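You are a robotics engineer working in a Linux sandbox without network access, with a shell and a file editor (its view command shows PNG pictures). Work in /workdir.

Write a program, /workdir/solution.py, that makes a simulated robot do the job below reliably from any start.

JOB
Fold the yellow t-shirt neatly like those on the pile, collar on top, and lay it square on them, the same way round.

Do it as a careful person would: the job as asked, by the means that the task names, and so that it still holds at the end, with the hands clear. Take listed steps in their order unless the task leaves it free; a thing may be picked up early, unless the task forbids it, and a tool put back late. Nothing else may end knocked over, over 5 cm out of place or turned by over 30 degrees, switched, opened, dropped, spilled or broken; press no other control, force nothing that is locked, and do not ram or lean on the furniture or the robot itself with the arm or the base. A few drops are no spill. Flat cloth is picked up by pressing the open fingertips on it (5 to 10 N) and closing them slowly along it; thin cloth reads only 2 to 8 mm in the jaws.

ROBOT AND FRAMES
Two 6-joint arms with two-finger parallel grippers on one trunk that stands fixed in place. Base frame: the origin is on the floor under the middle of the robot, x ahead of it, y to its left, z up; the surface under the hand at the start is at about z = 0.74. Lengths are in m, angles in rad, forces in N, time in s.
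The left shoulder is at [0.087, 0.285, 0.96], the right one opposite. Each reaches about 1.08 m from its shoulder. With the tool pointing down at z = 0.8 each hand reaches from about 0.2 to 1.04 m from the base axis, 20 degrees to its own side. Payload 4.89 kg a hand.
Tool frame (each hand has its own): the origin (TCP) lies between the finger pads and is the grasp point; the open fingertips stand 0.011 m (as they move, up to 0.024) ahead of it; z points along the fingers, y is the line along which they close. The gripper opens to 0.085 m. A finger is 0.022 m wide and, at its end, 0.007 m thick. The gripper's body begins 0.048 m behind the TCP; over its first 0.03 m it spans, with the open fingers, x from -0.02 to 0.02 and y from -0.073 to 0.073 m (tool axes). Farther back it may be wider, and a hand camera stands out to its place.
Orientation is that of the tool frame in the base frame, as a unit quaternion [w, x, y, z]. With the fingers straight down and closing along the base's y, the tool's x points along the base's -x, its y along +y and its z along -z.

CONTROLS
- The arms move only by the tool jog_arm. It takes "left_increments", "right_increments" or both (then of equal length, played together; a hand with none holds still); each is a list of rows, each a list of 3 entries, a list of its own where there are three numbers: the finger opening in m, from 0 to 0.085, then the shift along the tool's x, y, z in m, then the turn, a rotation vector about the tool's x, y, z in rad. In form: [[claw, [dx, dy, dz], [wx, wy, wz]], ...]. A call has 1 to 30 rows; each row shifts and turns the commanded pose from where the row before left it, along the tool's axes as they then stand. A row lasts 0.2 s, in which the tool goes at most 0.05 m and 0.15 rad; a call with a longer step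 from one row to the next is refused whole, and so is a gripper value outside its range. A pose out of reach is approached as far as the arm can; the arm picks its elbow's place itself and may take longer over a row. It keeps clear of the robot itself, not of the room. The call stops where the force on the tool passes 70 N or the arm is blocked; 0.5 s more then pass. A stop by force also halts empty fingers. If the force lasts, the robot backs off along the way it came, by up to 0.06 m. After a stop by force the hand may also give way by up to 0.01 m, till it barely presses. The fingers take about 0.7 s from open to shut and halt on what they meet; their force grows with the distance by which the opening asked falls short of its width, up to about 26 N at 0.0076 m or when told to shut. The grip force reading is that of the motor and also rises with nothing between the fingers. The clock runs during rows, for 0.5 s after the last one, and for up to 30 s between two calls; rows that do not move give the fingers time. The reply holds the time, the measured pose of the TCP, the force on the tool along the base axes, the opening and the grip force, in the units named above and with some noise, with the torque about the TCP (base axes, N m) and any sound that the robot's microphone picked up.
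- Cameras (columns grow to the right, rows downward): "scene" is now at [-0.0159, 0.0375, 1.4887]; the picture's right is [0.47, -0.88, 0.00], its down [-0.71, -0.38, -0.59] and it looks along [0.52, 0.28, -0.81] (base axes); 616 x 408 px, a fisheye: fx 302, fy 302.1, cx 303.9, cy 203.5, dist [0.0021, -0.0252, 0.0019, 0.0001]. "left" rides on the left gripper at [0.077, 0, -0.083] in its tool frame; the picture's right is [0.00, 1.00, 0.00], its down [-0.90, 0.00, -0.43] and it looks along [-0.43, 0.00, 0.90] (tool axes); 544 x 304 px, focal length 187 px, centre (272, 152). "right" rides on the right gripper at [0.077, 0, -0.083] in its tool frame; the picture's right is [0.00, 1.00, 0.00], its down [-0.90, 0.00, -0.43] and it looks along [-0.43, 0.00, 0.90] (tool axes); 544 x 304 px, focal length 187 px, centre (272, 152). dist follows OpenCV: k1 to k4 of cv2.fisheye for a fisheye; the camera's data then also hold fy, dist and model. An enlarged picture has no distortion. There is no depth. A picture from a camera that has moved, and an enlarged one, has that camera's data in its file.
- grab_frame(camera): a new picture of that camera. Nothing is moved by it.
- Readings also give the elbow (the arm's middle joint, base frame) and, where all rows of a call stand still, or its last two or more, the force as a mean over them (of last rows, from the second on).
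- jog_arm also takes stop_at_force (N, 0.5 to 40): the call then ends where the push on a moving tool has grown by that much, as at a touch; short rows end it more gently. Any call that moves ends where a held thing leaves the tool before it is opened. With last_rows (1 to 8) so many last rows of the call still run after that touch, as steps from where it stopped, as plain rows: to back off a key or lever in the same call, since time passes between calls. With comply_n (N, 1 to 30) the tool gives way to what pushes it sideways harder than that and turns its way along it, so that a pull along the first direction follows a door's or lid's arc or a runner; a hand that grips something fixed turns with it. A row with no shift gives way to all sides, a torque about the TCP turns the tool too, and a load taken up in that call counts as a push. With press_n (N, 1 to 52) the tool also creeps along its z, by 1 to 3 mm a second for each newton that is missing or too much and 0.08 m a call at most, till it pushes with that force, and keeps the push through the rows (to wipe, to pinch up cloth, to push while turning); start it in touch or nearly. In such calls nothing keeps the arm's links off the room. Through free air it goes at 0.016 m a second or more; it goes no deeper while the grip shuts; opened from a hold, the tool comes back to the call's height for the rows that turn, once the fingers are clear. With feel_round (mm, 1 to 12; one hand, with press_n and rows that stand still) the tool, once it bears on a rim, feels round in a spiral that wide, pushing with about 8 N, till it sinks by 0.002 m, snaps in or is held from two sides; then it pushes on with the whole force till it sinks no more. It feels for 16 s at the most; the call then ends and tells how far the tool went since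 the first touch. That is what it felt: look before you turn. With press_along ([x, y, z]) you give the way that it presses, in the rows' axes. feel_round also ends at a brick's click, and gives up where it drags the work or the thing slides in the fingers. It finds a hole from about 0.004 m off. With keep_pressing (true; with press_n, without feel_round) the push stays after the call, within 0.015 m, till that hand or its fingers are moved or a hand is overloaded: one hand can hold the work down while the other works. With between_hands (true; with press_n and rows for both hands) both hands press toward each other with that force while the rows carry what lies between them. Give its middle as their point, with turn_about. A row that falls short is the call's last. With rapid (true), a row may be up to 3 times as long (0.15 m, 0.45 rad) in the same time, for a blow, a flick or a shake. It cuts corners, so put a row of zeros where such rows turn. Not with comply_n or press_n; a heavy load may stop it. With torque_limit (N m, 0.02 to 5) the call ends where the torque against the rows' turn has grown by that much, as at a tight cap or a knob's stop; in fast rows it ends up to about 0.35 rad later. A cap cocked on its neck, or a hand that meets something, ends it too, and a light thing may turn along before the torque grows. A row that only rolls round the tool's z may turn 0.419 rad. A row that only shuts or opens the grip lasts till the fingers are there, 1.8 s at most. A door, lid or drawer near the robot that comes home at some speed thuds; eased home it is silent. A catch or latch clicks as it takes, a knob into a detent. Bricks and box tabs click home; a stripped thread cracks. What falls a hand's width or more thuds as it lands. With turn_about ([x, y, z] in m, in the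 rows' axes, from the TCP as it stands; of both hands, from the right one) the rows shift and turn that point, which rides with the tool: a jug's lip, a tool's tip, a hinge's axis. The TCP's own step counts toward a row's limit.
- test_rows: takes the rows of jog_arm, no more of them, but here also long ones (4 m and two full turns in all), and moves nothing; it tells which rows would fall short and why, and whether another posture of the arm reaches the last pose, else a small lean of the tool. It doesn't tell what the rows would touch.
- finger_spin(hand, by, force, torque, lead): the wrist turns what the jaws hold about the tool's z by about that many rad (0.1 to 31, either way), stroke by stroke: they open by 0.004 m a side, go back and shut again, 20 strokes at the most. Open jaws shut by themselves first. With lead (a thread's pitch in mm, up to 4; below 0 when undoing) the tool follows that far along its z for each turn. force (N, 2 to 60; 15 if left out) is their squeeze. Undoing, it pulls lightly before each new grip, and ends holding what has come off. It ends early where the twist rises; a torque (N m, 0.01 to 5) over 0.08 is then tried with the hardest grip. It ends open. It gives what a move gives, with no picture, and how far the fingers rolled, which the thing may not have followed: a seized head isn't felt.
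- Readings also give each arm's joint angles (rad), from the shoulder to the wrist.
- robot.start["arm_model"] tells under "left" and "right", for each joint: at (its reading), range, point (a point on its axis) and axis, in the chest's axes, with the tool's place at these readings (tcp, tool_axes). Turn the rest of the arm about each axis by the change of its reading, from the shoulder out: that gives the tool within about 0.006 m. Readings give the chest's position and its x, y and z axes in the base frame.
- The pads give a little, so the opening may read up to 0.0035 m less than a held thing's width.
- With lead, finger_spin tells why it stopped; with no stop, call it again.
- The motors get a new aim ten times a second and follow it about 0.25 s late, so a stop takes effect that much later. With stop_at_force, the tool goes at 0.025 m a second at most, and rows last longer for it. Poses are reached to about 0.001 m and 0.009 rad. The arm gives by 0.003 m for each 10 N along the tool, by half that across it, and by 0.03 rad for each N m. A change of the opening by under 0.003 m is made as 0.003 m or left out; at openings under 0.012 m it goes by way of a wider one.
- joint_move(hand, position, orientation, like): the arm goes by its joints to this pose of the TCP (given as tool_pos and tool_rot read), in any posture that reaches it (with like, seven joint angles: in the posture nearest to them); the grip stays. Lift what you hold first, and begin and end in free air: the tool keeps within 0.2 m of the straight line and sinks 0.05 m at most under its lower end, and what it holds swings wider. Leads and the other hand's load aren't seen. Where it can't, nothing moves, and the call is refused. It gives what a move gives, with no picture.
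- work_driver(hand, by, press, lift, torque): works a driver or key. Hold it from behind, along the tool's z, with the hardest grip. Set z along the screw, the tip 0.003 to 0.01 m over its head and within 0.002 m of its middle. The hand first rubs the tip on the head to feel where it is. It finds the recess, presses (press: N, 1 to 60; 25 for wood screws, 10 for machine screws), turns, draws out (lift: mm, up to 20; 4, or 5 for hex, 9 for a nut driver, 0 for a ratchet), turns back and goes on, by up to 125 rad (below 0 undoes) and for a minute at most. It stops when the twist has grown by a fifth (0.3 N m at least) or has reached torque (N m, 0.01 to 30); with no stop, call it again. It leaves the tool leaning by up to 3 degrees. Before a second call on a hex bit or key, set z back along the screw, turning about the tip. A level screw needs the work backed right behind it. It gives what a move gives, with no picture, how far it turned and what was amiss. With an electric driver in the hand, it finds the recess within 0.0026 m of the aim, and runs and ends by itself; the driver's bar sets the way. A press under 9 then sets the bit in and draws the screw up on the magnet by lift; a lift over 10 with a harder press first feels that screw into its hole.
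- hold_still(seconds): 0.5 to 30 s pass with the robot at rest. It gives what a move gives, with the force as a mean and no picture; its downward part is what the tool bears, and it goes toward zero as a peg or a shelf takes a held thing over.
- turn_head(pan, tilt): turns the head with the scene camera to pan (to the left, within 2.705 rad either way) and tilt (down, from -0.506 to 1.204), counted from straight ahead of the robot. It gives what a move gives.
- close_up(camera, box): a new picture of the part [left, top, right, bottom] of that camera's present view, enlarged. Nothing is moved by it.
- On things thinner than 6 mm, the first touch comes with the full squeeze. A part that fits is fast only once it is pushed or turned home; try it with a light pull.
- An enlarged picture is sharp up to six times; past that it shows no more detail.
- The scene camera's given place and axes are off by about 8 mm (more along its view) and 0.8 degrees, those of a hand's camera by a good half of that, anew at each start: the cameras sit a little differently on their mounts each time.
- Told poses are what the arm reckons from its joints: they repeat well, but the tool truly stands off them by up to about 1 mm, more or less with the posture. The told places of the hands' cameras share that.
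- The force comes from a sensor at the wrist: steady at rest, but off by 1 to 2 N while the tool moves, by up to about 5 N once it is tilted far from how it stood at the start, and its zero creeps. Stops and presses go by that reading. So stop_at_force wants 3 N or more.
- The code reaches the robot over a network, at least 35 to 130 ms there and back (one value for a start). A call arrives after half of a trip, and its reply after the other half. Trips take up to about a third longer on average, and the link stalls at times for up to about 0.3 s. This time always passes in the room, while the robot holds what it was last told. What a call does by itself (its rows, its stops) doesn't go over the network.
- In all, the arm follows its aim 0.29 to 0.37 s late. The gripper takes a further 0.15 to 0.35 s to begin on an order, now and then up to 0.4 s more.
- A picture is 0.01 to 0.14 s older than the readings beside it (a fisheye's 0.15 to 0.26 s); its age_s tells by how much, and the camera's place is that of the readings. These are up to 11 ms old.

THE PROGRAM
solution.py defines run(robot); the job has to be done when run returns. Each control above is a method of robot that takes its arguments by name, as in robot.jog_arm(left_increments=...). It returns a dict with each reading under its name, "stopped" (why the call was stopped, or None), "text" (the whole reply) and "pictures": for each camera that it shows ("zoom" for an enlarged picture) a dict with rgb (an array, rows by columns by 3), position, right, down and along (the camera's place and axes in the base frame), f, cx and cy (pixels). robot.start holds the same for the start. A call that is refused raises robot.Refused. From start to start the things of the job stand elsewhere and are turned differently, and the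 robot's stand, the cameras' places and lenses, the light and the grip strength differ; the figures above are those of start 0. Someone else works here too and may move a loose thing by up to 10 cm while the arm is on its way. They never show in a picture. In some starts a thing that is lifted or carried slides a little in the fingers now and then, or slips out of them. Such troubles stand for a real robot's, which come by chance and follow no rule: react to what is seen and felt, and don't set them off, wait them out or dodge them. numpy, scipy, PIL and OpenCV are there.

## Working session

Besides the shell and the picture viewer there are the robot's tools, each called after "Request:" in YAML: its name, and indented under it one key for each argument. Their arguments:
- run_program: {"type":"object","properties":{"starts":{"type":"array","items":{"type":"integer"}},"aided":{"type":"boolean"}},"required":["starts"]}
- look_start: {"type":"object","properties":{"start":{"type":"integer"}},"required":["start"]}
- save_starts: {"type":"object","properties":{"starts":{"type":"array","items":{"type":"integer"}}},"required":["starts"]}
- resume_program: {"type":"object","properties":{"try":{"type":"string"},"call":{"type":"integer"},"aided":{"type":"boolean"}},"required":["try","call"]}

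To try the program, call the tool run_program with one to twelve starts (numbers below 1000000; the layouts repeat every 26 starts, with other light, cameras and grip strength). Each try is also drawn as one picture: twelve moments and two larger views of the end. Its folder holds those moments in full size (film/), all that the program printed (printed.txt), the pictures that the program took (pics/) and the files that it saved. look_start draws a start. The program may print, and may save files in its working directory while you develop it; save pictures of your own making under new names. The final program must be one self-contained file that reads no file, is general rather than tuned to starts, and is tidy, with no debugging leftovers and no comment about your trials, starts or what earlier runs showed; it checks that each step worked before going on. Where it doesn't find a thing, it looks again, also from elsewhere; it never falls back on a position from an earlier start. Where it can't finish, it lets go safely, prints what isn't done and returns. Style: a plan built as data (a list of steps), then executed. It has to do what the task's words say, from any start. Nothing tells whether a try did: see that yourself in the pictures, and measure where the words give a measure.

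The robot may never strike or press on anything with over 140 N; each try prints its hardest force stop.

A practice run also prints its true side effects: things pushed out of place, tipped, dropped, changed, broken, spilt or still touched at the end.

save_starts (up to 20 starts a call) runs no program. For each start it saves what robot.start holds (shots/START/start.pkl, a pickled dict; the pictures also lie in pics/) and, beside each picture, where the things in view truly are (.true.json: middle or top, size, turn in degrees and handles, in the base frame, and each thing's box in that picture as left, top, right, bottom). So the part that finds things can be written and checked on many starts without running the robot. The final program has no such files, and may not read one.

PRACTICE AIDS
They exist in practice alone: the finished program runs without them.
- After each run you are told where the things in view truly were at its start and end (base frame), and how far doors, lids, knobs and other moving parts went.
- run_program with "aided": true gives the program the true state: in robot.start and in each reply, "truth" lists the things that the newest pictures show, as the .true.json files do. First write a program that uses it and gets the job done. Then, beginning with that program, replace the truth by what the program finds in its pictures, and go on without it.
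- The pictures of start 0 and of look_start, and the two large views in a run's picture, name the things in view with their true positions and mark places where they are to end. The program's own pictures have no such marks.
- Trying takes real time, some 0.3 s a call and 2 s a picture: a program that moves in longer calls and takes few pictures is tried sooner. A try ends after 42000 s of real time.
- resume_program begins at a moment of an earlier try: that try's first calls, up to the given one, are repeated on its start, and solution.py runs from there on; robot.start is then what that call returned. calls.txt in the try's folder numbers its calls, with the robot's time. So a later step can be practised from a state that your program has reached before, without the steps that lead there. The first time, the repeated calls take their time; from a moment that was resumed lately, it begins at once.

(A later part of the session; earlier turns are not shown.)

View /workdir/dev/v.png

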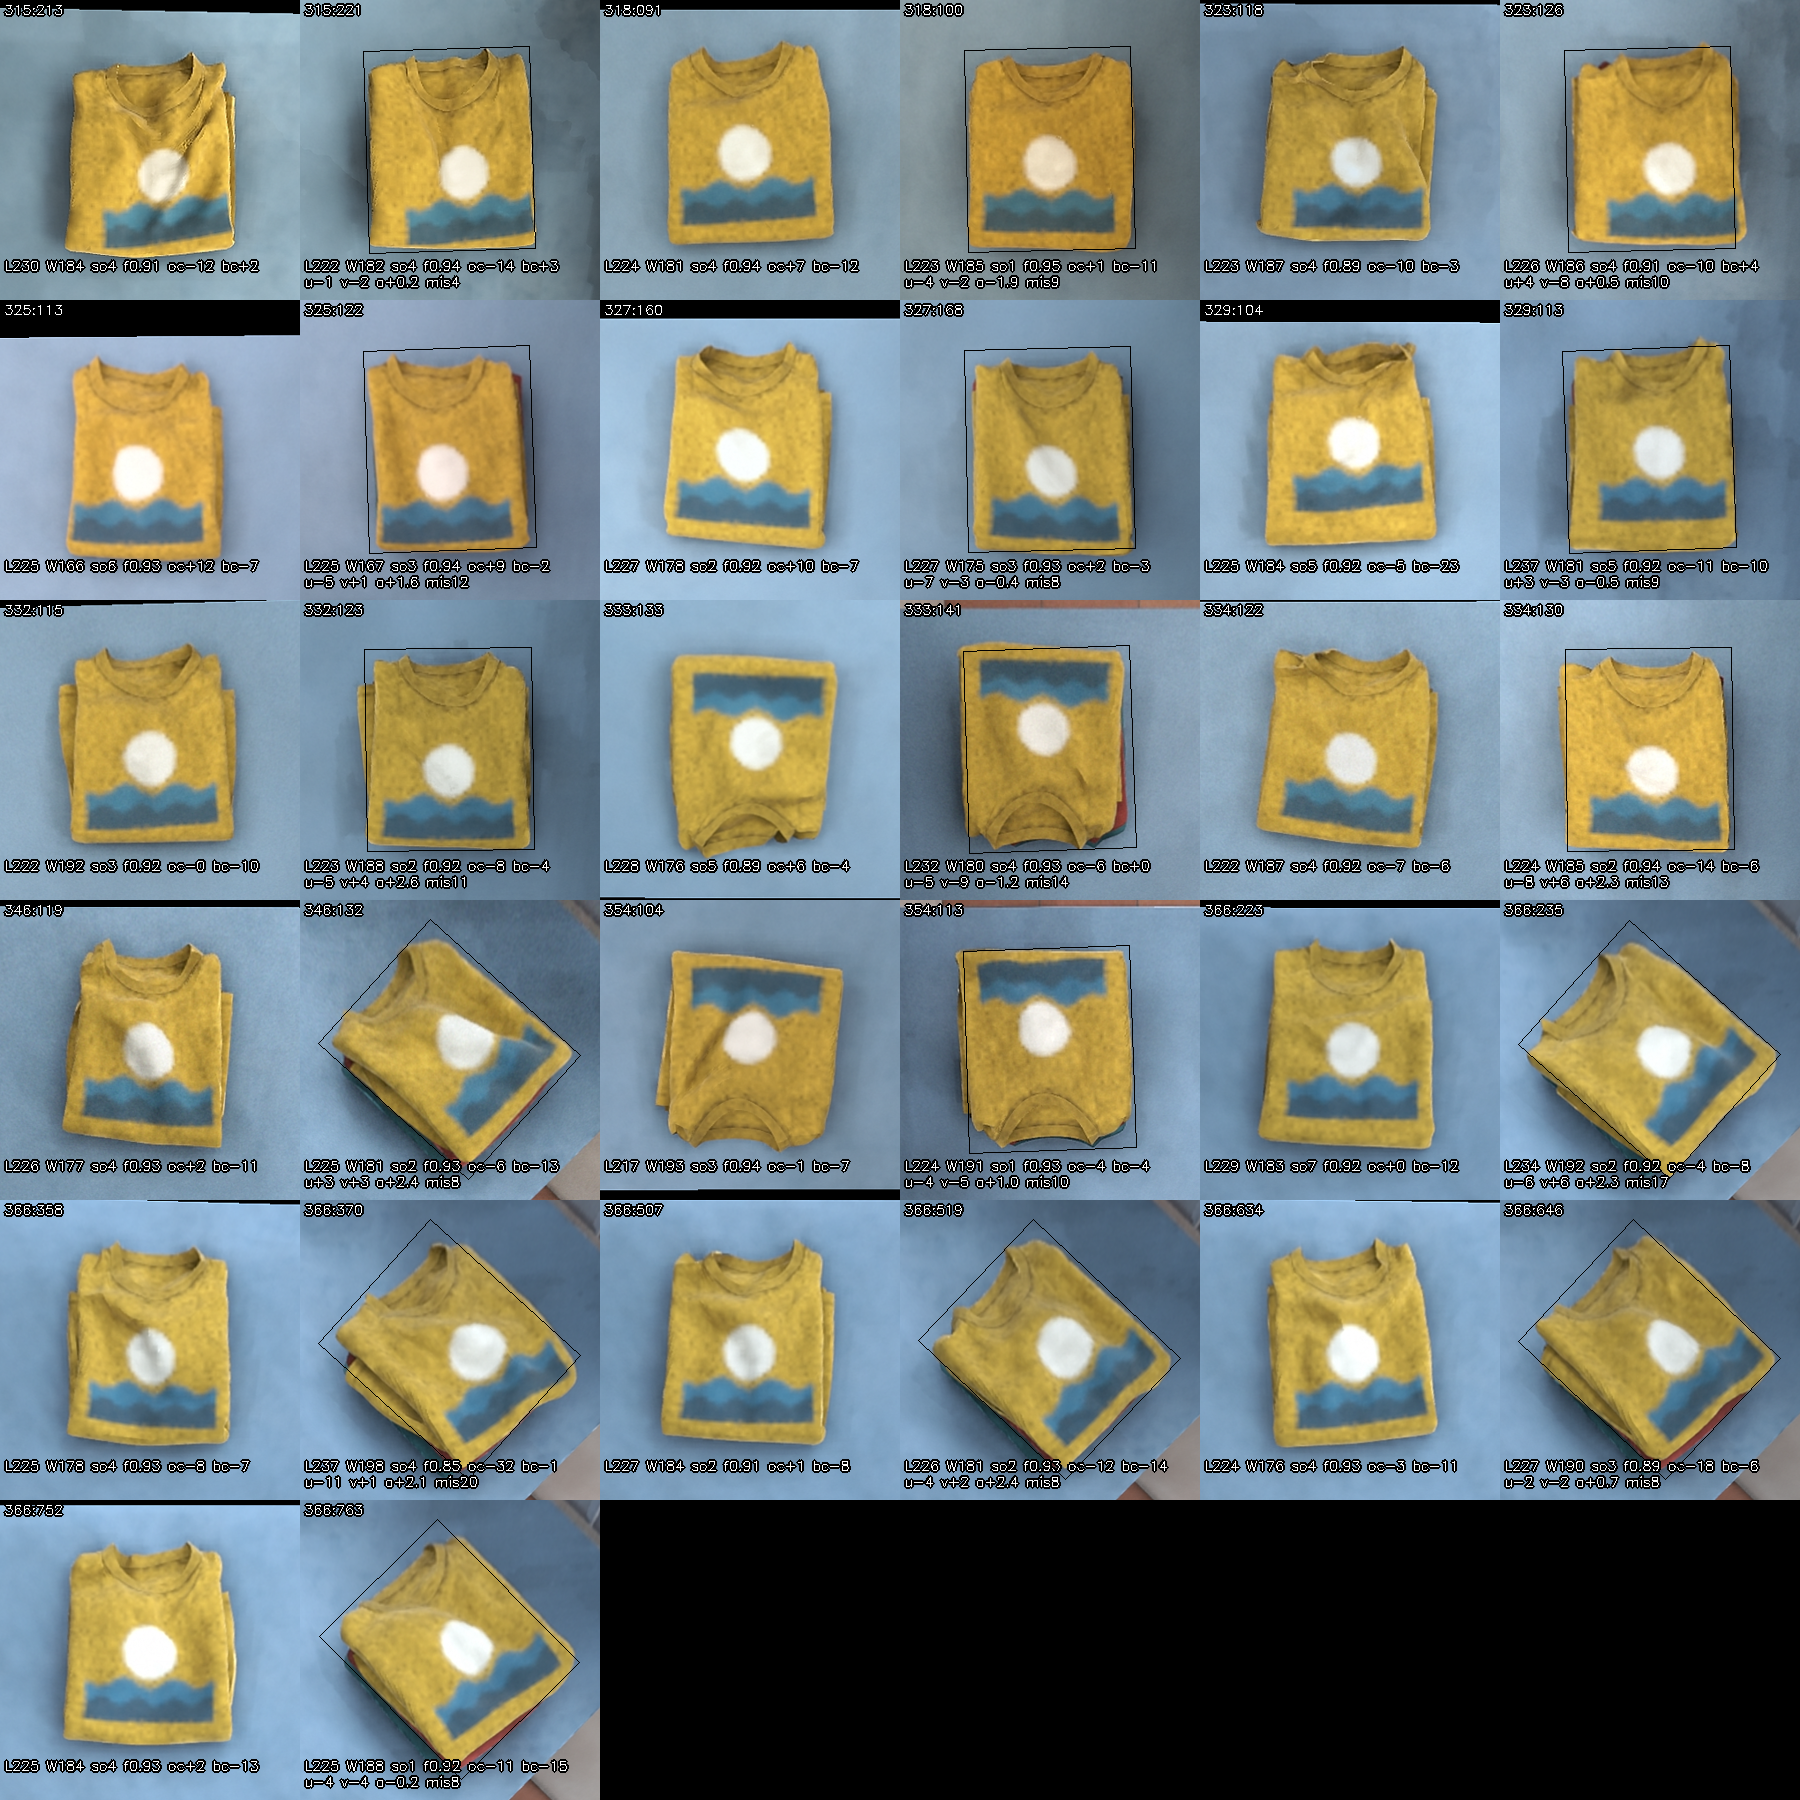

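```bash
cd /workdir && cat dev/end.py; ls runs | tail -5; ls runs/052* | head -40
```

```text
"""end states of a clean run: end.py RUN"""
exec(open('/workdir/dev/lib.py').read())
import pickle,types
LAY=pickle.load(open('dev/layouts.pkl','rb'))
def mounts(run):
    out={}
    for h in SIDE:
        out[h]=np.zeros(3)
        for f in sorted(glob.glob(f'{run}/pics/*_{h}.png'))[1:]:
            p=load(f); cam=camera_axes(p); T=np.array([[0,1,0],[-0.9035,0,-0.4286],[-0.4286,0,0.9035]]); axes=cam.T@T
            e=mount_error(p,p['position']-axes@[0.077,0,-0.083],axes,0.0852)
            if e is not None: out[h]=e; break
    return out
def zooms(run,M=None,hand=None):
    M=M or mounts(run); out=[]
    for f in sorted(glob.glob(f'{run}/pics/*_zoom.png'),key=lambda f:int(os.path.basename(f).split('_')[0])):
        p=load(f); p['position']=np.array(p['position']); h=hand or ('left' if p['position'][1]>0 else 'right')
        p['position']=p['position']+M[h]@camera_axes(p); p['file']=f; out.append(p)
    return out
if __name__=='__main__':
  ims=[]
  for run in sorted(glob.glob(f'runs/{sys.argv[1]}_*'),key=lambda r:int(r.split('start')[1])):
    n=int(run.split('start')[1]); c,u=LAY[n%26][:2]; fr=Frame(c,u); p=zooms(run)[-1]
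    v=Map([p],c,0.19,0.06,0.001); d=Draw(v,440).text(n,0)
    d.line(fr.place(np.array([1,1,-1,-1])*0.229/2,np.array([1,-1,-1,1])*0.189/2),(0,0,0),True)
    try:
        v=Map([p],c,0.3,0.06); s=Shirt(v,largest_patch(v.yellow)); k=Pack(s); pile=types.SimpleNamespace(frame=fr,size=np.array([0.229,0.189]))
        U,V=fr.measure(s.outline)
        t='u%+.0f v%+.0f a%+.1f L%.0f W%.0f so%.0f'%(*np.multiply(fr.measure(k.frame.origin),1000),np.degrees(k.frame.u@fr.v),k.length*1000,k.width*1000,k.sticking_out*1000)
        t2='edges %+.0f %+.0f | %+.0f %+.0f mis %.0f'%(1000*U.min()+114.5,1000*U.max()-114.5,1000*V.min()+94.5,1000*V.max()-94.5,1000*k.misfit(pile))
        d.text(t,1).text(t2,26); print(n,t,t2)
    except Exception as e: print(n,e)
    ims.append(d)
  sheet(ims,4)
052_start333
052_start334
052_start346
052_start354
052_start366
runs/052_start315:
calls.txt
film
film.png
pics
printed.txt
solution.py

runs/052_start318:
calls.txt
film
film.png
pics
printed.txt
solution.py

runs/052_start323:
calls.txt
film
film.png
pics
printed.txt
solution.py

runs/052_start325:
calls.txt
film
film.png
pics
printed.txt
solution.py

runs/052_start327:
calls.txt
film
film.png
pics
printed.txt
solution.py
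```

```bash
cd /workdir && python3 dev/end.py 052 >/dev/null; cat runs/052_start366/printed.txt | head -60
```

```text
Could not find the strip even: the collar is not in the middle of the strip.
Could not pat it smooth: a lump stays in the shirt.
Could not find it square on the pile: the shirt is no longer neat.
Could not pat it smooth: a lump stays in the shirt.
Could not pat it smooth: a lump stays in the shirt.
While spreading the shirt: the arms cannot do that there.
While spreading the shirt: the arms cannot do that there.
While spreading the shirt: the arms cannot do that there.
Done: the folded shirt lies on the pile.
```

View /workdir/dev/v.png

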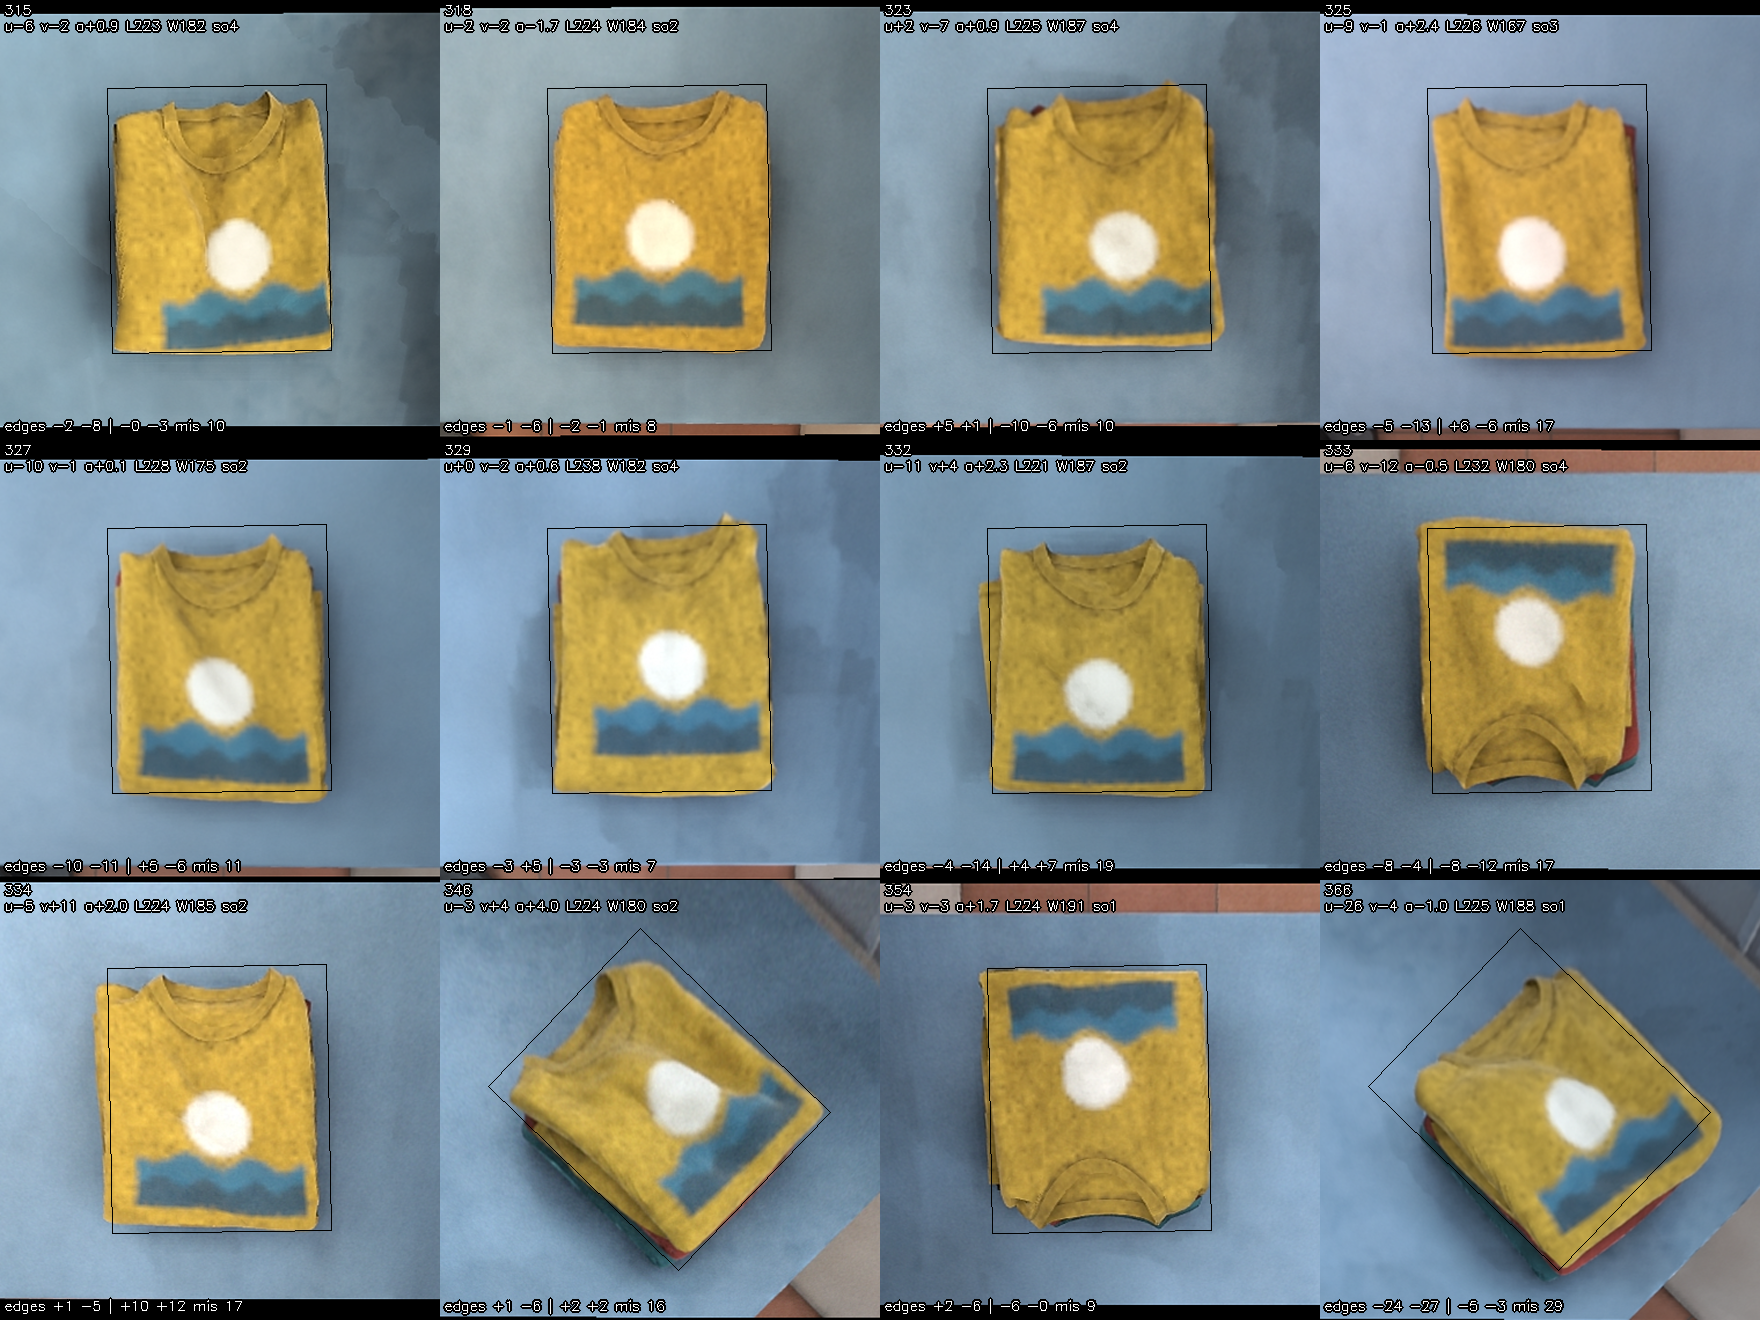

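View /workdir/runs/052_start366/film.png

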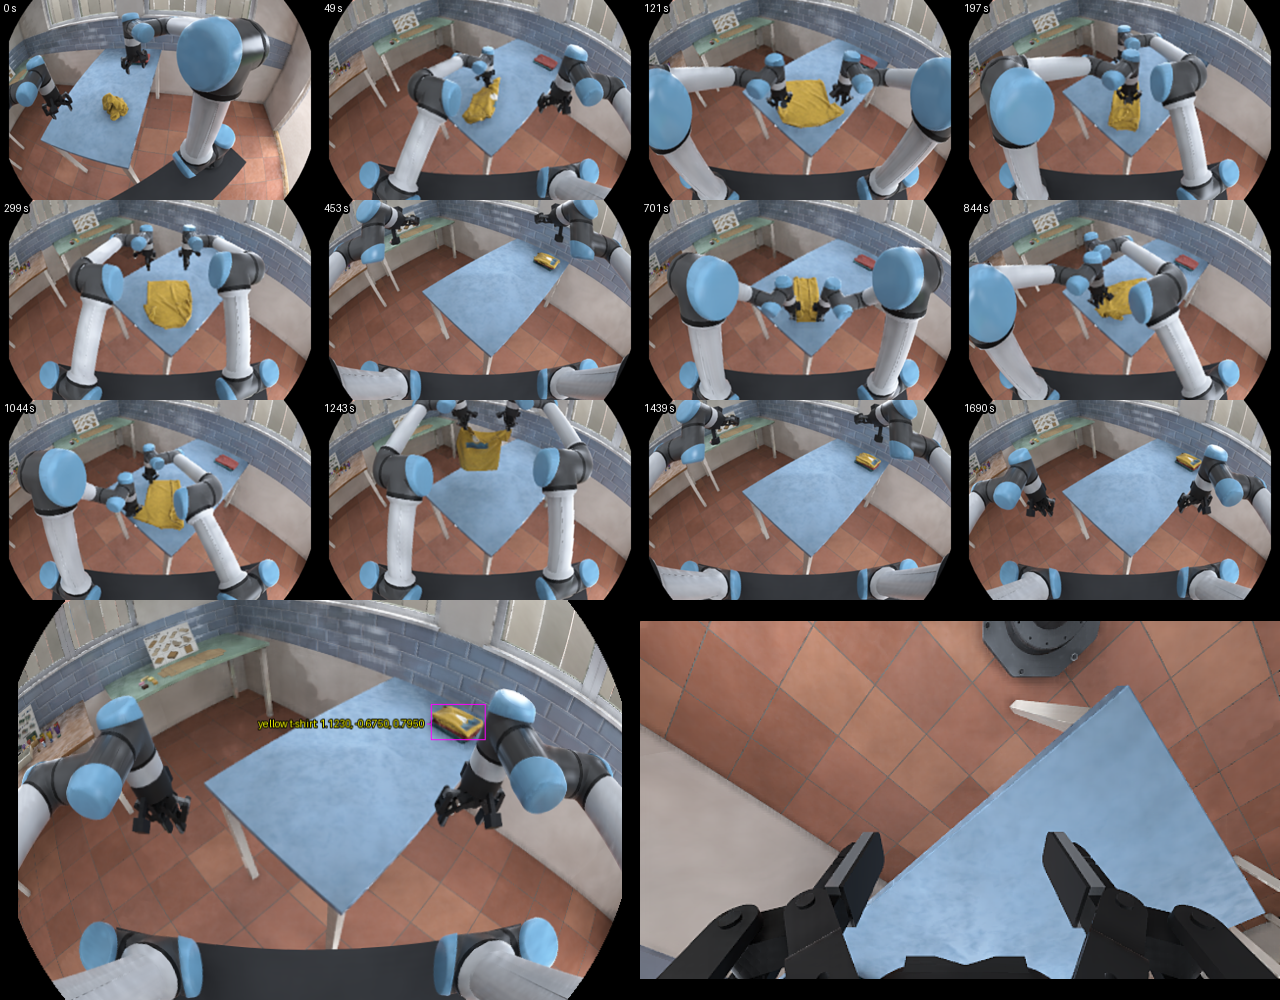

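```bash
cd /workdir && cat src/e_job.py
```

```text
# ---------------------------------------------------------------- the job

# What a spreading move should leave: the shirt on these spots, longest along this axis, and its top edge if known.
Outcome = namedtuple("Outcome", "spots axis top")


def spots_along(line):
    return [line.place(0.09), line.place(0.34)]


def streak(names, name):
    """How many times in a row the list ends with this name."""
    return len(list(itertools.takewhile(name.__eq__, reversed(names))))


class Job:
    """The steps of the job, and what they have found out."""

    def __init__(self, robot):
        self.robot, self.arms = robot, Arms(robot)
        self.room = self.pile = self.shirt = self.pack = None
        self.work = None  # where the spread shirt is to lie: from its middle toward its collar
        self.frame = None  # of the shirt as it is being folded: from its near end toward its collar
        self.length = LENGTH
        self.mount = {hand: np.zeros(3) for hand in SIDE}
        self.doubted = False  # whether the last grip was given up for a shirt that seemed moved
        self.swerve = 0.0  # how far askew the hand stood as it towed
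        self.pinched = {}  # the poses at which the hands last took hold

    # looking

    def sight_cameras(self):
        """Find how each hand's camera sits on its mount, over another background if need be."""
        for hand, side in SIDE.items():
            for spot in ([0.5, 0.2 * side], [0.7, 0.1 * side], None):
                p, picture = self.arms.at[hand], self.robot.grab_frame(camera=hand)["pictures"][hand]
                axes = tool_axes(p)
                error = mount_error(picture, p[:3] - FINGERTIP * axes[:, 2], axes, self.arms.width[hand])
                if error is not None:
                    self.mount[hand] = error
                    break
                if spot:
                    self.arms.travel({hand: view_pose(hand, np.array(spot))})

    def hand_picture(self, hand, box):
        picture = self.robot.close_up(camera=hand, box=box)["pictures"]["zoom"]
        return {**picture, "position": picture["position"] + self.mount[hand] @ camera_axes(picture)}

    def survey(self):
        """Find the table, the shirt and the pile with the head's camera."""
        self.arms.travel({hand: pose([0.62, 0.3 * side], 0.56, 0, (1.0, 0), 0.085) for hand, side in SIDE.items()})
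        pictures = []
        for pan in (0.0, -0.7, 0.7):
            self.robot.turn_head(pan=pan, tilt=0.85)
            self.robot.hold_still(seconds=0.5)
            pictures.append(self.robot.grab_frame(camera="scene")["pictures"]["scene"])
            room = Room(pictures)
            if room.pile is None and self.pile:
                room.pile = self.pile.frame.origin
            if room.shirt is not None and room.pile is not None:
                self.room = room
                return
        raise Trouble("the shirt or the pile is not to be seen on the table")

    def picture_of(self, spot, height=0.0):
        hand = nearer_hand(spot)
        self.arms.travel({hand: view_pose(hand, np.asarray(spot), height)})
        return self.hand_picture(hand, [122, 0, 422, 168])

    def floor_at(self, place):
        """The height of what lies under the shirt at this place."""
        return self.pile.top if self.pile.distance(place) < 0.02 else 0.0

    def see_shirt(self, spots, thickness):
        """Look down at the spots, and beyond them where the shirt goes on."""
        centre = np.mean(spots, 0)
        floor = self.floor_at(centre)
        pictures = [self.picture_of(spot, floor) for spot in spots]
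        for _ in range(4):
            view = Map(pictures, centre, 0.48, floor + thickness)
            cloth = view.yellow & self.room.map.at(self.room.table, view.xy)
            mask = largest_patch(cloth)
            if view.area(mask) < 0.006:
                break
            cut = view.xy[mask & view.grown(~view.seen, 0.012)]
            if not len(cut):
                return Shirt(view, mask)
            pictures.append(self.picture_of(cut[len(cut) // 2], floor))
        return None

    def look(self, spots, thickness=0.004):
        """See the shirt where it should be, or else search the table for it."""
        self.shirt = self.see_shirt(spots, thickness) if spots else None
        if self.shirt is None:
            self.survey()
            self.shirt = self.see_shirt([self.room.shirt], thickness)
        if self.shirt is None:
            raise Trouble("the shirt is not in full view")
        return self.shirt

    def take_pile(self, pile):
        """Go by this measure of the pile from now on, and keep the arms out of what may stand behind it."""
        self.pile, frame = pile, pile.frame
        away = frame.v * np.sign(frame.v @ (frame.origin - self.work.origin))
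        self.arms.wall = Frame(frame.origin + (pile.width / 2 + 0.17) * away, away)

    def measure_pile(self):
        """Find the pile's place, size, height and collar end from close by, and choose a place to work."""
        near = self.room.pile
        aside = near + 0.16 * unit([0, -near[1]])
        pile = Pile([self.picture_of(spot, 0.04) for spot in (aside, near)], near)
        direction = [-1 if pile.frame.u[0] > 0 else 1, 0]  # the last fold turns the collar about
        self.work = self.room.place_for(FLAT_SHAPE, direction)
        self.take_pile(pile)

    def check_pile(self):
        """See where the pile is now, since it may have been moved."""
        near = self.pile.frame.origin
        for searched in (False, True):
            try:
                pile = Pile([self.picture_of(near, self.pile.top)], near, self.pile.top)
                if max(abs(pile.length - self.pile.length), abs(pile.width - self.pile.width)) < 0.015:
                    return self.take_pile(pile)
            except Trouble as trouble:
                print(f"While looking at the pile: {trouble}.")
            if not searched:
                self.survey()
                near = self.room.pile
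        raise Trouble("the pile is partly hidden")

    # handling

    def check_unmoved(self, hand, place):
        """Make sure that the cloth under a hovering hand still lies as it was seen."""
        before = self.shirt.view
        view = Map([self.hand_picture(hand, [122, 50, 422, 218])], place, 0.12, before.height)
        plain = before.grown(before.yellow, -0.005) | before.grown(~before.yellow, -0.005)
        known = (view.yellow | view.blue) & before.at(plain, view.xy) & (np.linalg.norm(view.xy - place, axis=2) < 0.045)
        changed = np.mean(view.yellow[known] != before.at(before.yellow, view.xy[known])) if known.any() else 0
        self.doubted = changed > 0.3 and not self.doubted
        if self.doubted:
            raise Missed("the shirt is not where it was seen")

    def choose(self, candidates, hands=None, allowance=0.015):
        """The first of the candidates (lists of tracks) that the arms can follow, or else the nearest to that."""
        best, least = None, allowance
        for tracks in candidates:
            option, fault = self.arms.assign(tracks, hands)
            if fault < least:
                best, least = option, fault
            if fault < 0.002:
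                break
        return best

    def take_hold(self, option):
        """Follow the tracks (hand: poses) till the fingers are shut on cloth; tell what remains of them."""
        if option is None:
            raise Trouble("the arms cannot do that there")
        arms = self.arms
        hand, poses = next(iter(option.items()))
        shut = first_shut(poses)
        arms.travel({hand: poses[0] for hand, poses in option.items()})
        self.check_unmoved(hand, poses[shut][:2])
        if len(option) == 1 and poses[shut][2] < TABLE_Z + 0.02 and self.pile.distance(poses[shut][:2]) < 0.06:
            arms.move({hand: [np.r_[arms.feel_down(hand, poses[shut - 1])[:6], 0]]})
        else:
            arms.move({hand: poses[1:shut + 1] for hand, poses in option.items()})
            for hand, poses in option.items():
                p = poses[shut]
                if arms.width[hand] < 0.0014 and p[2] < TABLE_Z + 0.01:
                    arms.move({hand: pinch(p[:2], p[3], 0.045, p[4:6], hover=0.02)})
        if min(arms.width[hand] for hand in option) < 0.001:
            raise Missed("the fingers closed on nothing")
        self.pinched = {hand: poses[shut] for hand, poses in option.items()}
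        return {hand: poses[shut + 1:] for hand, poses in option.items()}

    def perform(self, option):
        self.arms.move(self.take_hold(option))

    def tauten(self, tracks, most):
        """Part the hands at their tracks' first poses till the cloth between them is just taut; shift the tracks so."""
        arms = self.arms
        apart = unit(tracks["left"][0][:2] - tracks["right"][0][:2])

        def parted(by):
            return {hand: poses + np.r_[by / 2 * SIDE[hand] * apart, np.zeros(5)] for hand, poses in tracks.items()}

        widening = 0.0
        while True:
            if min(arms.width.values()) < 0.001:
                raise Trouble("the cloth slipped out of the fingers")
            tension = np.subtract(arms.reply["right_wrist_force"], arms.reply["left_wrist_force"])[:2] @ apart / 2
            if tension > 2.5 or widening >= most:
                return parted(widening - max(tension - 3, 0) / 400)
            widening += 0.012
            arms.move({hand: poses[:1] for hand, poses in parted(widening).items()})

    def let_go(self):
        """Bring what hangs in the hands back to where it was taken, open both hands and raise them."""
        arms = self.arms
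        for stage in ("return", "lower", "open", "rise"):
            tracks = {}
            for hand, p in arms.at.items():
                q, floor = p.copy(), TABLE_Z + (self.floor_at(p[:2]) if self.pile else 0)
                hanging = p[6] == 0 and p[2] > floor + 0.12 and hand in self.pinched
                if stage == "return" and hanging:
                    q = self.pinched[hand] + 0.08 * np.eye(7)[2]
                elif stage == "lower" and hanging:
                    q[2] = floor + 0.08
                elif stage == "open":
                    q[6] = max(p[6], 0.03)
                elif stage == "rise":
                    q[2] = max(p[2], floor + 0.18)
                if np.any(q != p):
                    tracks[hand] = [q]
            try:
                if tracks:
                    arms.move(tracks)
            except (Trouble, self.robot.Refused) as trouble:
                print(f"While letting go: {trouble}.")

    # spreading

    def drag_by_flap(self, flaps):
        """Let the shirt hang by the first of these flaps that suits an arm, and draw it out in a line."""
        direction = along(0.45 * np.sign(self.pile.frame.origin[1]))  # on a slant, so that two hands can take it next
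        line = Frame(self.work.origin - np.clip(self.work.origin[0] - 0.46, 0.18, 0.22) * direction, direction)
        turns = [wrap(bearing(line.u) - bearing(outward) - 0.15) for _, outward in flaps]
        self.perform(self.choose(drag_out(tip, outward, line, turn, height)
                                 for (tip, outward), least_turn in zip(flaps, turns) for height in (0.57, 0.52, 0.47)
                                 for turn in (least_turn, least_turn - 2 * np.pi * np.sign(least_turn))))
        return Outcome(spots_along(line), line.u, None)

    def free_collar(self, collar):
        """Draw the collar away from the rest, so that nothing lies under the shoulders."""
        option = self.choose([[draw_aside(collar.free_grip(), collar.frame.u, 0.14)]])
        if option:
            self.perform(option)
            top = Frame(collar.frame.place(0.12), collar.frame.u)
            middle = Frame(self.shirt.middle + 0.06 * top.u, top.v)
            return Outcome([middle.place(-0.11), middle.place(0.11)], top.v, top)
        return None

    def lay(self, grips, outward, ways, slack, opening=0.03):
        """Draw the shirt out by two grips in the first of the ways (target and flip) that the arms can; tell the target."""
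        spreads = (0.2, 0.35) if np.linalg.norm(grips[0].place - grips[1].place) < 0.19 else (0, 0.2)
        leans = [(spread, 0) for spread in spreads] + [(spreads[0], shear) for shear in (0.3, -0.3, 0.6, -0.6)]
        for target, flip in ways:
            option = self.choose(lay_out(grips, outward, flip, target, opening, *lean) for lean in leans)
            if option:
                tracks = self.take_hold(option)
                self.arms.move({hand: poses[:4] for hand, poses in tracks.items()})
                tracks = self.tauten({hand: poses[3:] for hand, poses in tracks.items()}, slack)
                self.arms.move({hand: poses[1:] for hand, poses in tracks.items()})
                return target
        return None

    def face_down_ways(self, heading, face_up):
        """Ways to lay the shirt face down at the work place: on this heading, or else partly turned to it."""
        off_pile = np.sign(left_of(heading) @ (self.work.origin - self.pile.frame.origin))
        for swerve in (0, 0.5, -0.5, 1.4, -1.4, 1.0, -1.0, 1.9, -1.9):
            direction = along(bearing(heading) + off_pile * swerve)
            yield Frame(self.work.origin - LENGTH / 2 * direction, direction), -1 if face_up else 1

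    def lay_by_top(self, grips, outward, face_up):
        line = self.lay(grips, outward, self.face_down_ways(self.work.u, face_up), 0.07)
        return line and Outcome(spots_along(line), line.u, Frame(line.place(LENGTH), line.u))

    def lay_by_hem(self, spread):
        ways = self.face_down_ways(-self.work.u, self.shirt.disc.any())
        grips = spread.hem_grips()
        line = self.lay(grips, grips[0].outward, ways, 2 * HALF_WIDTH + 0.01 - spread.hem_width)
        return line and Outcome(spots_along(line), line.u, Frame(line.place(0.02), -line.u))

    def lay_by_ends(self, ends):
        """Stretch the shirt between its two ends and draw it out sideways, so that its top edge comes free."""
        across = unit(ends[0] - ends[1])
        outward = left_of(across)
        grips = [Grip(end - side * 0.011 * across, outward, 0.085) for end, side in zip(ends, (1, -1))]
        places = (self.room.place_for(WIDE_SHAPE, along(side * angle))
                  for angle in (1.1, 2.04, 0.7, 2.44, 0.3, 2.84) for side in (1, -1))
        ways = ((Frame(place.place(-0.165), place.u), 1 if place.u @ outward > 0 else -1) for place in places)
        line = self.lay(grips, outward, ways, SPAN + 0.03 - np.linalg.norm(ends[0] - ends[1]), 0.04)
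        return line and Outcome([line.place(0.22, -0.13), line.place(0.22, 0.13)], line.v, Frame(line.place(0.35), line.u))

    def fit_to_fold(self, spread, lays):
        """Whether the shirt lies well enough; the more lays it has had, the less is asked."""
        in_place = spread.frame.u @ self.work.u > 0.95 and np.linalg.norm(self.shirt.middle - self.work.origin) < 0.09
        sleeves_out = min(spread.sleeve.values()) > HALF_WIDTH + 0.07 - 0.012 * lays
        return in_place and sleeves_out and not self.shirt.disc.any() and spread.flaw() < 0.7 + 0.15 * lays

    def spreading_moves(self, collar, spread, axis, made):
        """The moves (name, method, arguments) that suit the shirt as it lies, the best first, after those just made."""
        shirt, last, lays = self.shirt, made[-1] if made else None, streak(made, "shoulders")
        ends = shirt.ends(axis)
        if len(made) < 10 and self.pile.distance(shirt.outline) > 0.04:
            by_shoulders = spread and ("shoulders", self.lay_by_top, spread.top_grips(), spread.frame.u, shirt.disc.any())
            if collar and spread.drawn_out and lays < 3:
                yield by_shoulders
            if collar and not spread.drawn_out:
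                if collar.depth() < 0.2 and last != "collar":
                    yield "collar", self.free_collar, collar
                if made.count("neck") < 3:
                    yield "neck", self.lay_by_top, collar.shoulder_grips(), collar.frame.u, collar.face_up
            if spread and spread.hem_free and last != "hem":
                yield "hem", self.lay_by_hem, spread
            if spread and spread.drawn_out and lays < 2:
                yield by_shoulders
            if last == "ends" and shirt.area < 0.07:  # an end held two corners, so a third one stands out
                yield "flap", self.drag_by_flap, [shirt.side_corner(ends)] + shirt.flaps()[:3]
            if last and np.linalg.norm(ends[0] - ends[1]) > 0.42 and streak(made, "ends") < 2:
                yield "ends", self.lay_by_ends, ends
        flaps = shirt.flaps()[:4] + [(end, shirt.outward_at(end)) for end in ends]
        if last == "flap":  # what hung lowest is another corner
            flaps.sort(key=lambda flap: flap[0] @ axis)
        for first in range(len(flaps)):
            yield "flap", self.drag_by_flap, flaps[first:first + 4]

    def spread_out(self):
        """Draw the shirt out by whatever lies free of it, till it lies flat and face down."""
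        outcome, made, misses = None, [], 0
        for _ in range(ROUNDS):
            if outcome:
                self.look(outcome.spots)
            else:
                self.look([self.room.shirt] if self.shirt is None else None)
            top = outcome and outcome.top
            collar = self.shirt.collar(top.origin if top and made[-1] != "ends" else None)
            top = collar.frame if collar else top
            spread = top and Spread(self.shirt, top)
            if collar and self.fit_to_fold(spread, min(made.count("shoulders"), 3)):
                self.frame, self.length = spread.frame, spread.length
                return
            moves = self.spreading_moves(collar, spread, outcome.axis if outcome else np.zeros(2), made)
            try:
                for name, method, *arguments in itertools.islice(moves, misses // 2, None):  # two misses give a move up
                    result = method(*arguments)
                    if result:
                        outcome, made = result, [name] if name == "flap" else made + [name]
                        break
                misses = 0
            except Trouble as trouble:
                print(f"While spreading the shirt: {trouble}.")
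                self.let_go()
                misses += 1
                if not isinstance(trouble, Missed):
                    outcome, made = None, []
        raise Trouble("the shirt would not lie flat")

    # folding

    def fold_in(self, side, stations):
        """Fold one side over the back, holding its edge at these stations along the shirt."""
        frame, half = self.frame, self.pile.width / 2 + 0.009
        stations = sorted(stations, key=lambda u: frame.place(u)[0])
        edges, ahead = self.shirt.extent(frame, side, stations), frame.u * np.sign(frame.u[0])
        leans = ((0, 0), (0, 0.35), (0.4, 0.35), (-0.4, 0), (0.7, 0.7))  # of the near hand and the far one
        self.perform(self.choose(([fold_over(frame.place(u, side * edge), -side * frame.v, edge - half, hover, lean * ahead)
                                   for u, edge, lean in zip(stations, edges, pair)]
                                  for pair in leans for hover in (0.13, 0.05)), allowance=0.035))

    def fold_side(self, side):
        self.fold_in(side, [0.03, self.length - 0.095])

    def check_side(self, side):
        """See that the folded side is straight, tuck in what sticks out, and set the frame by it."""
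        half = self.pile.width / 2 + 0.003
        stations = np.arange(0.015, self.length - 0.03, 0.01)
        for tucks in range(3):
            shirt, frame = self.look(spots_along(self.frame), 0.007), self.frame
            slope, offset = shirt.side_edge(frame, side, stations)
            in_place = abs(slope) < 0.1 and abs(side * (offset + slope * self.length / 2) - half) < 0.02
            excess = shirt.extent(frame, side, stations) - (side * (offset + slope * stations) if in_place else half)
            if excess.min() < -0.022:
                raise Trouble("the folded side is crooked")
            if excess.max() < 0.014:
                if side == 1:
                    self.frame = Frame(frame.place(0, offset - half), frame.u + slope * frame.v)
                return
            if tucks < 2:
                self.fold_in(side, [max(stations[np.argmax(excess)], 0.03)])
        raise Trouble("something sticks out of the folded side")

    def check_strip(self):
        """Set the frame on the middle line of the strip that both side folds have left."""
        stations = np.arange(0.04, self.length - 0.05, 0.01)
        (slope, left), (other_slope, right) = (self.shirt.side_edge(self.frame, side, stations) for side in (1, -1))
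        width = left - right + (slope - other_slope) * self.length / 2
        axis = Frame(self.frame.place(0, (left + right) / 2), self.frame.u + (slope + other_slope) / 2 * self.frame.v)
        across = Frame(axis.origin, axis.v)
        hem = -np.median(self.shirt.extent(across, 1, [-0.06, -0.05, 0.05, 0.06]))
        self.frame, self.length = Frame(axis.place(hem), axis.u), axis.measure(self.shirt.cells)[0].max() - hem
        if abs(width - self.pile.width) > 0.022 or abs(slope - other_slope) > 0.1 or abs(self.length - LENGTH) > 0.035:
            raise Trouble("the folded sides leave no even strip")
        collar = self.shirt.collar(self.frame.place(self.length))
        if collar and abs(self.frame.measure(collar.frame.origin)[1]) > 0.014:
            raise Trouble("the collar is not in the middle of the strip")

    def fold_top(self):
        strip, crease = self.frame, self.length - self.pile.size[0] - 0.013
        tops = {v: self.shirt.extent(Frame(strip.origin, strip.v), -1, [v])[0] for v in (0.068, -0.068)}
        aside = 0.003 * self.far_side()  # towing will shift the top layer the other way
        self.perform(self.choose(fold_top_down(strip, crease, tops, aside, spread) for spread in (0.15, 0.25, 0.35)))

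    def check_pack(self):
        """See that the shirt is now a rectangle of the pile's size."""
        self.pack = Pack(self.look([self.frame.place(self.length - 1.5 * self.pile.size[0])], 0.016))
        if self.pack.flaw(self.pile) > 0.95:
            raise Trouble("the folded shirt is not square and of the pile's size")
        if self.pile.distance(self.shirt.outline) < 0.06:
            raise Trouble("the folded shirt lies too near the pile to be drawn onto it")

    # stacking

    def tow_to_pile(self):
        pack, pile = self.pack, self.pile
        hand = nearer_hand(pile.frame.origin)
        path = best_tow_path(hand, pack, pile, self.far_side(), self.room)
        self.swerve = final_swerve(self.arms, hand, *path, pile)
        self.perform(self.choose([tow_onto_pile(self.arms, hand, *path, self.swerve, pile)], [hand], 0.025))

    def far_side(self):
        """The side of the pile, 1 for its left, that is away from the work place."""
        return np.sign(self.arms.wall.u @ self.pile.frame.v)

    def press(self, place, lean=0.0, stroke=(0, 0)):
        """Press the fingertips on the stacked shirt and stroke it so far; tell whether the place was in reach."""
        arms, hand, up = self.arms, nearer_hand(place), np.eye(7)[2]
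        ahead = unit(place - arm_base(hand)[:2])
        down = within_reach(hand, pose(place, self.pile.top, bearing(ahead), lean * ahead, 0.02))
        if np.linalg.norm(down[4:6]) > 0.85 or arms.intrusion(Posture(hand, down).spheres()) > 0.01:
            return False
        arms.travel({hand: down + 0.14 * up})
        arms.move({hand: [down + 0.035 * up]})
        end = arms.feel_down(hand, down) + np.r_[stroke, np.zeros(5)]
        arms.move({hand: [end, end + 0.12 * up]})
        return True

    def smooth_fold(self):
        """A hand that tows askew leaves the fold arched; stroke its free corner outward."""
        if abs(self.swerve) >= ASKEW:
            outward = -self.far_side() * self.pile.frame.v
            self.press(self.pile.frame.place(-0.085) + 0.06 * outward, 0.7, 0.012 * outward)

    def check_stack(self):
        """See that the shirt is still neat, and that no edge of the pile is far from its own."""
        pile = self.pile
        shirt = self.look([pile.frame.origin], 0.018)
        pack, view = Pack(shirt), shirt.view
        if pack.flaw(pile) > 1:
            raise Trouble("the shirt is no longer neat")
        eye = view.pictures[0]["position"] - np.r_[pile.frame.origin, TABLE_Z + view.height]
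        parallax = 0.008 * np.linalg.norm(eye[:2]) / eye[2]
        if pack.misfit(pile) > 0.024 + parallax:
            raise Trouble("the shirt is off the pile's edges")
        below = Map(view.pictures, pile.frame.origin, 0.22, pile.top - 0.012)
        red = Pile.patch(below, pile.frame.origin) & (self.room.margin(below.xy) > 0.03)
        if below.area(red & (pile.distances(below.xy) > 0.022)) > 0.0005:
            raise Trouble("the shirt under it has moved")

    def pat_down(self):
        """Press down the stacked shirt's lumps, and see that it is then smooth and still in place."""
        middle, floor = self.pile.frame.origin, self.pile.top
        aside = middle + 0.14 * unit([0, arm_base(nearer_hand(middle))[1] - middle[1]])
        for pats in range(5):
            place, height = highest_lump([self.picture_of(spot, floor) for spot in (aside, middle)], middle, floor)
            if height < 0.034 or pats == 4 or not self.press(place):
                break
        if height > 0.046:
            raise Trouble("a lump stays in the shirt")
        if pats:
            self.check_stack()

    def clear_hands(self):
        self.arms.travel({})


ROUNDS, SETBACKS = 14, 7

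# After a trouble in a step, the plan goes on at the step that it names.
Step = namedtuple("Step", "label purpose action arguments after_trouble")
PLAN = [
    Step("cameras", "sight the hands' cameras", Job.sight_cameras, (), "cameras"),
    Step("room", "find the table, the shirt and the pile", Job.survey, (), "room"),
    Step("pile", "measure the pile", Job.measure_pile, (), "room"),
    Step("spread", "spread the shirt flat and face down", Job.spread_out, (), "spread"),
    Step("left", "fold the left side in", Job.fold_side, (1,), "spread"),
    Step("left?", "find the left fold straight", Job.check_side, (1,), "spread"),
    Step("right", "fold the right side in", Job.fold_side, (-1,), "left?"),
    Step("right?", "find the right fold straight", Job.check_side, (-1,), "spread"),
    Step("strip?", "find the strip even", Job.check_strip, (), "spread"),
    Step("top", "fold the collar down over the hem", Job.fold_top, (), "right?"),
    Step("pile?", "find the pile again", Job.check_pile, (), "spread"),
    Step("pack?", "find the shirt neatly folded", Job.check_pack, (), "spread"),
    Step("stack", "draw it onto the pile", Job.tow_to_pile, (), "pile?"),
    Step("smooth", "smooth its fold", Job.smooth_fold, (), "stack?"),
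    Step("stack?", "find it square on the pile", Job.check_stack, (), "spread"),
    Step("pat", "pat it smooth", Job.pat_down, (), "spread"),
    Step("clear", "take the hands clear", Job.clear_hands, (), "clear"),
]


def run(robot):
    job, index, setbacks = Job(robot), 0, 0
    while index < len(PLAN):
        step = PLAN[index]
        try:
            step.action(job, *step.arguments)
            index += 1
        except (Trouble, robot.Refused) as trouble:
            print(f"Could not {step.purpose}: {trouble}.")
            job.let_go()
            setbacks += 1
            if setbacks > SETBACKS:
                print("Not done: " + "; ".join(step.purpose for step in PLAN[index:]) + ".")
                return
            index = [step.label for step in PLAN].index(step.after_trouble)
    print("Done: the folded shirt lies on the pile.")
```

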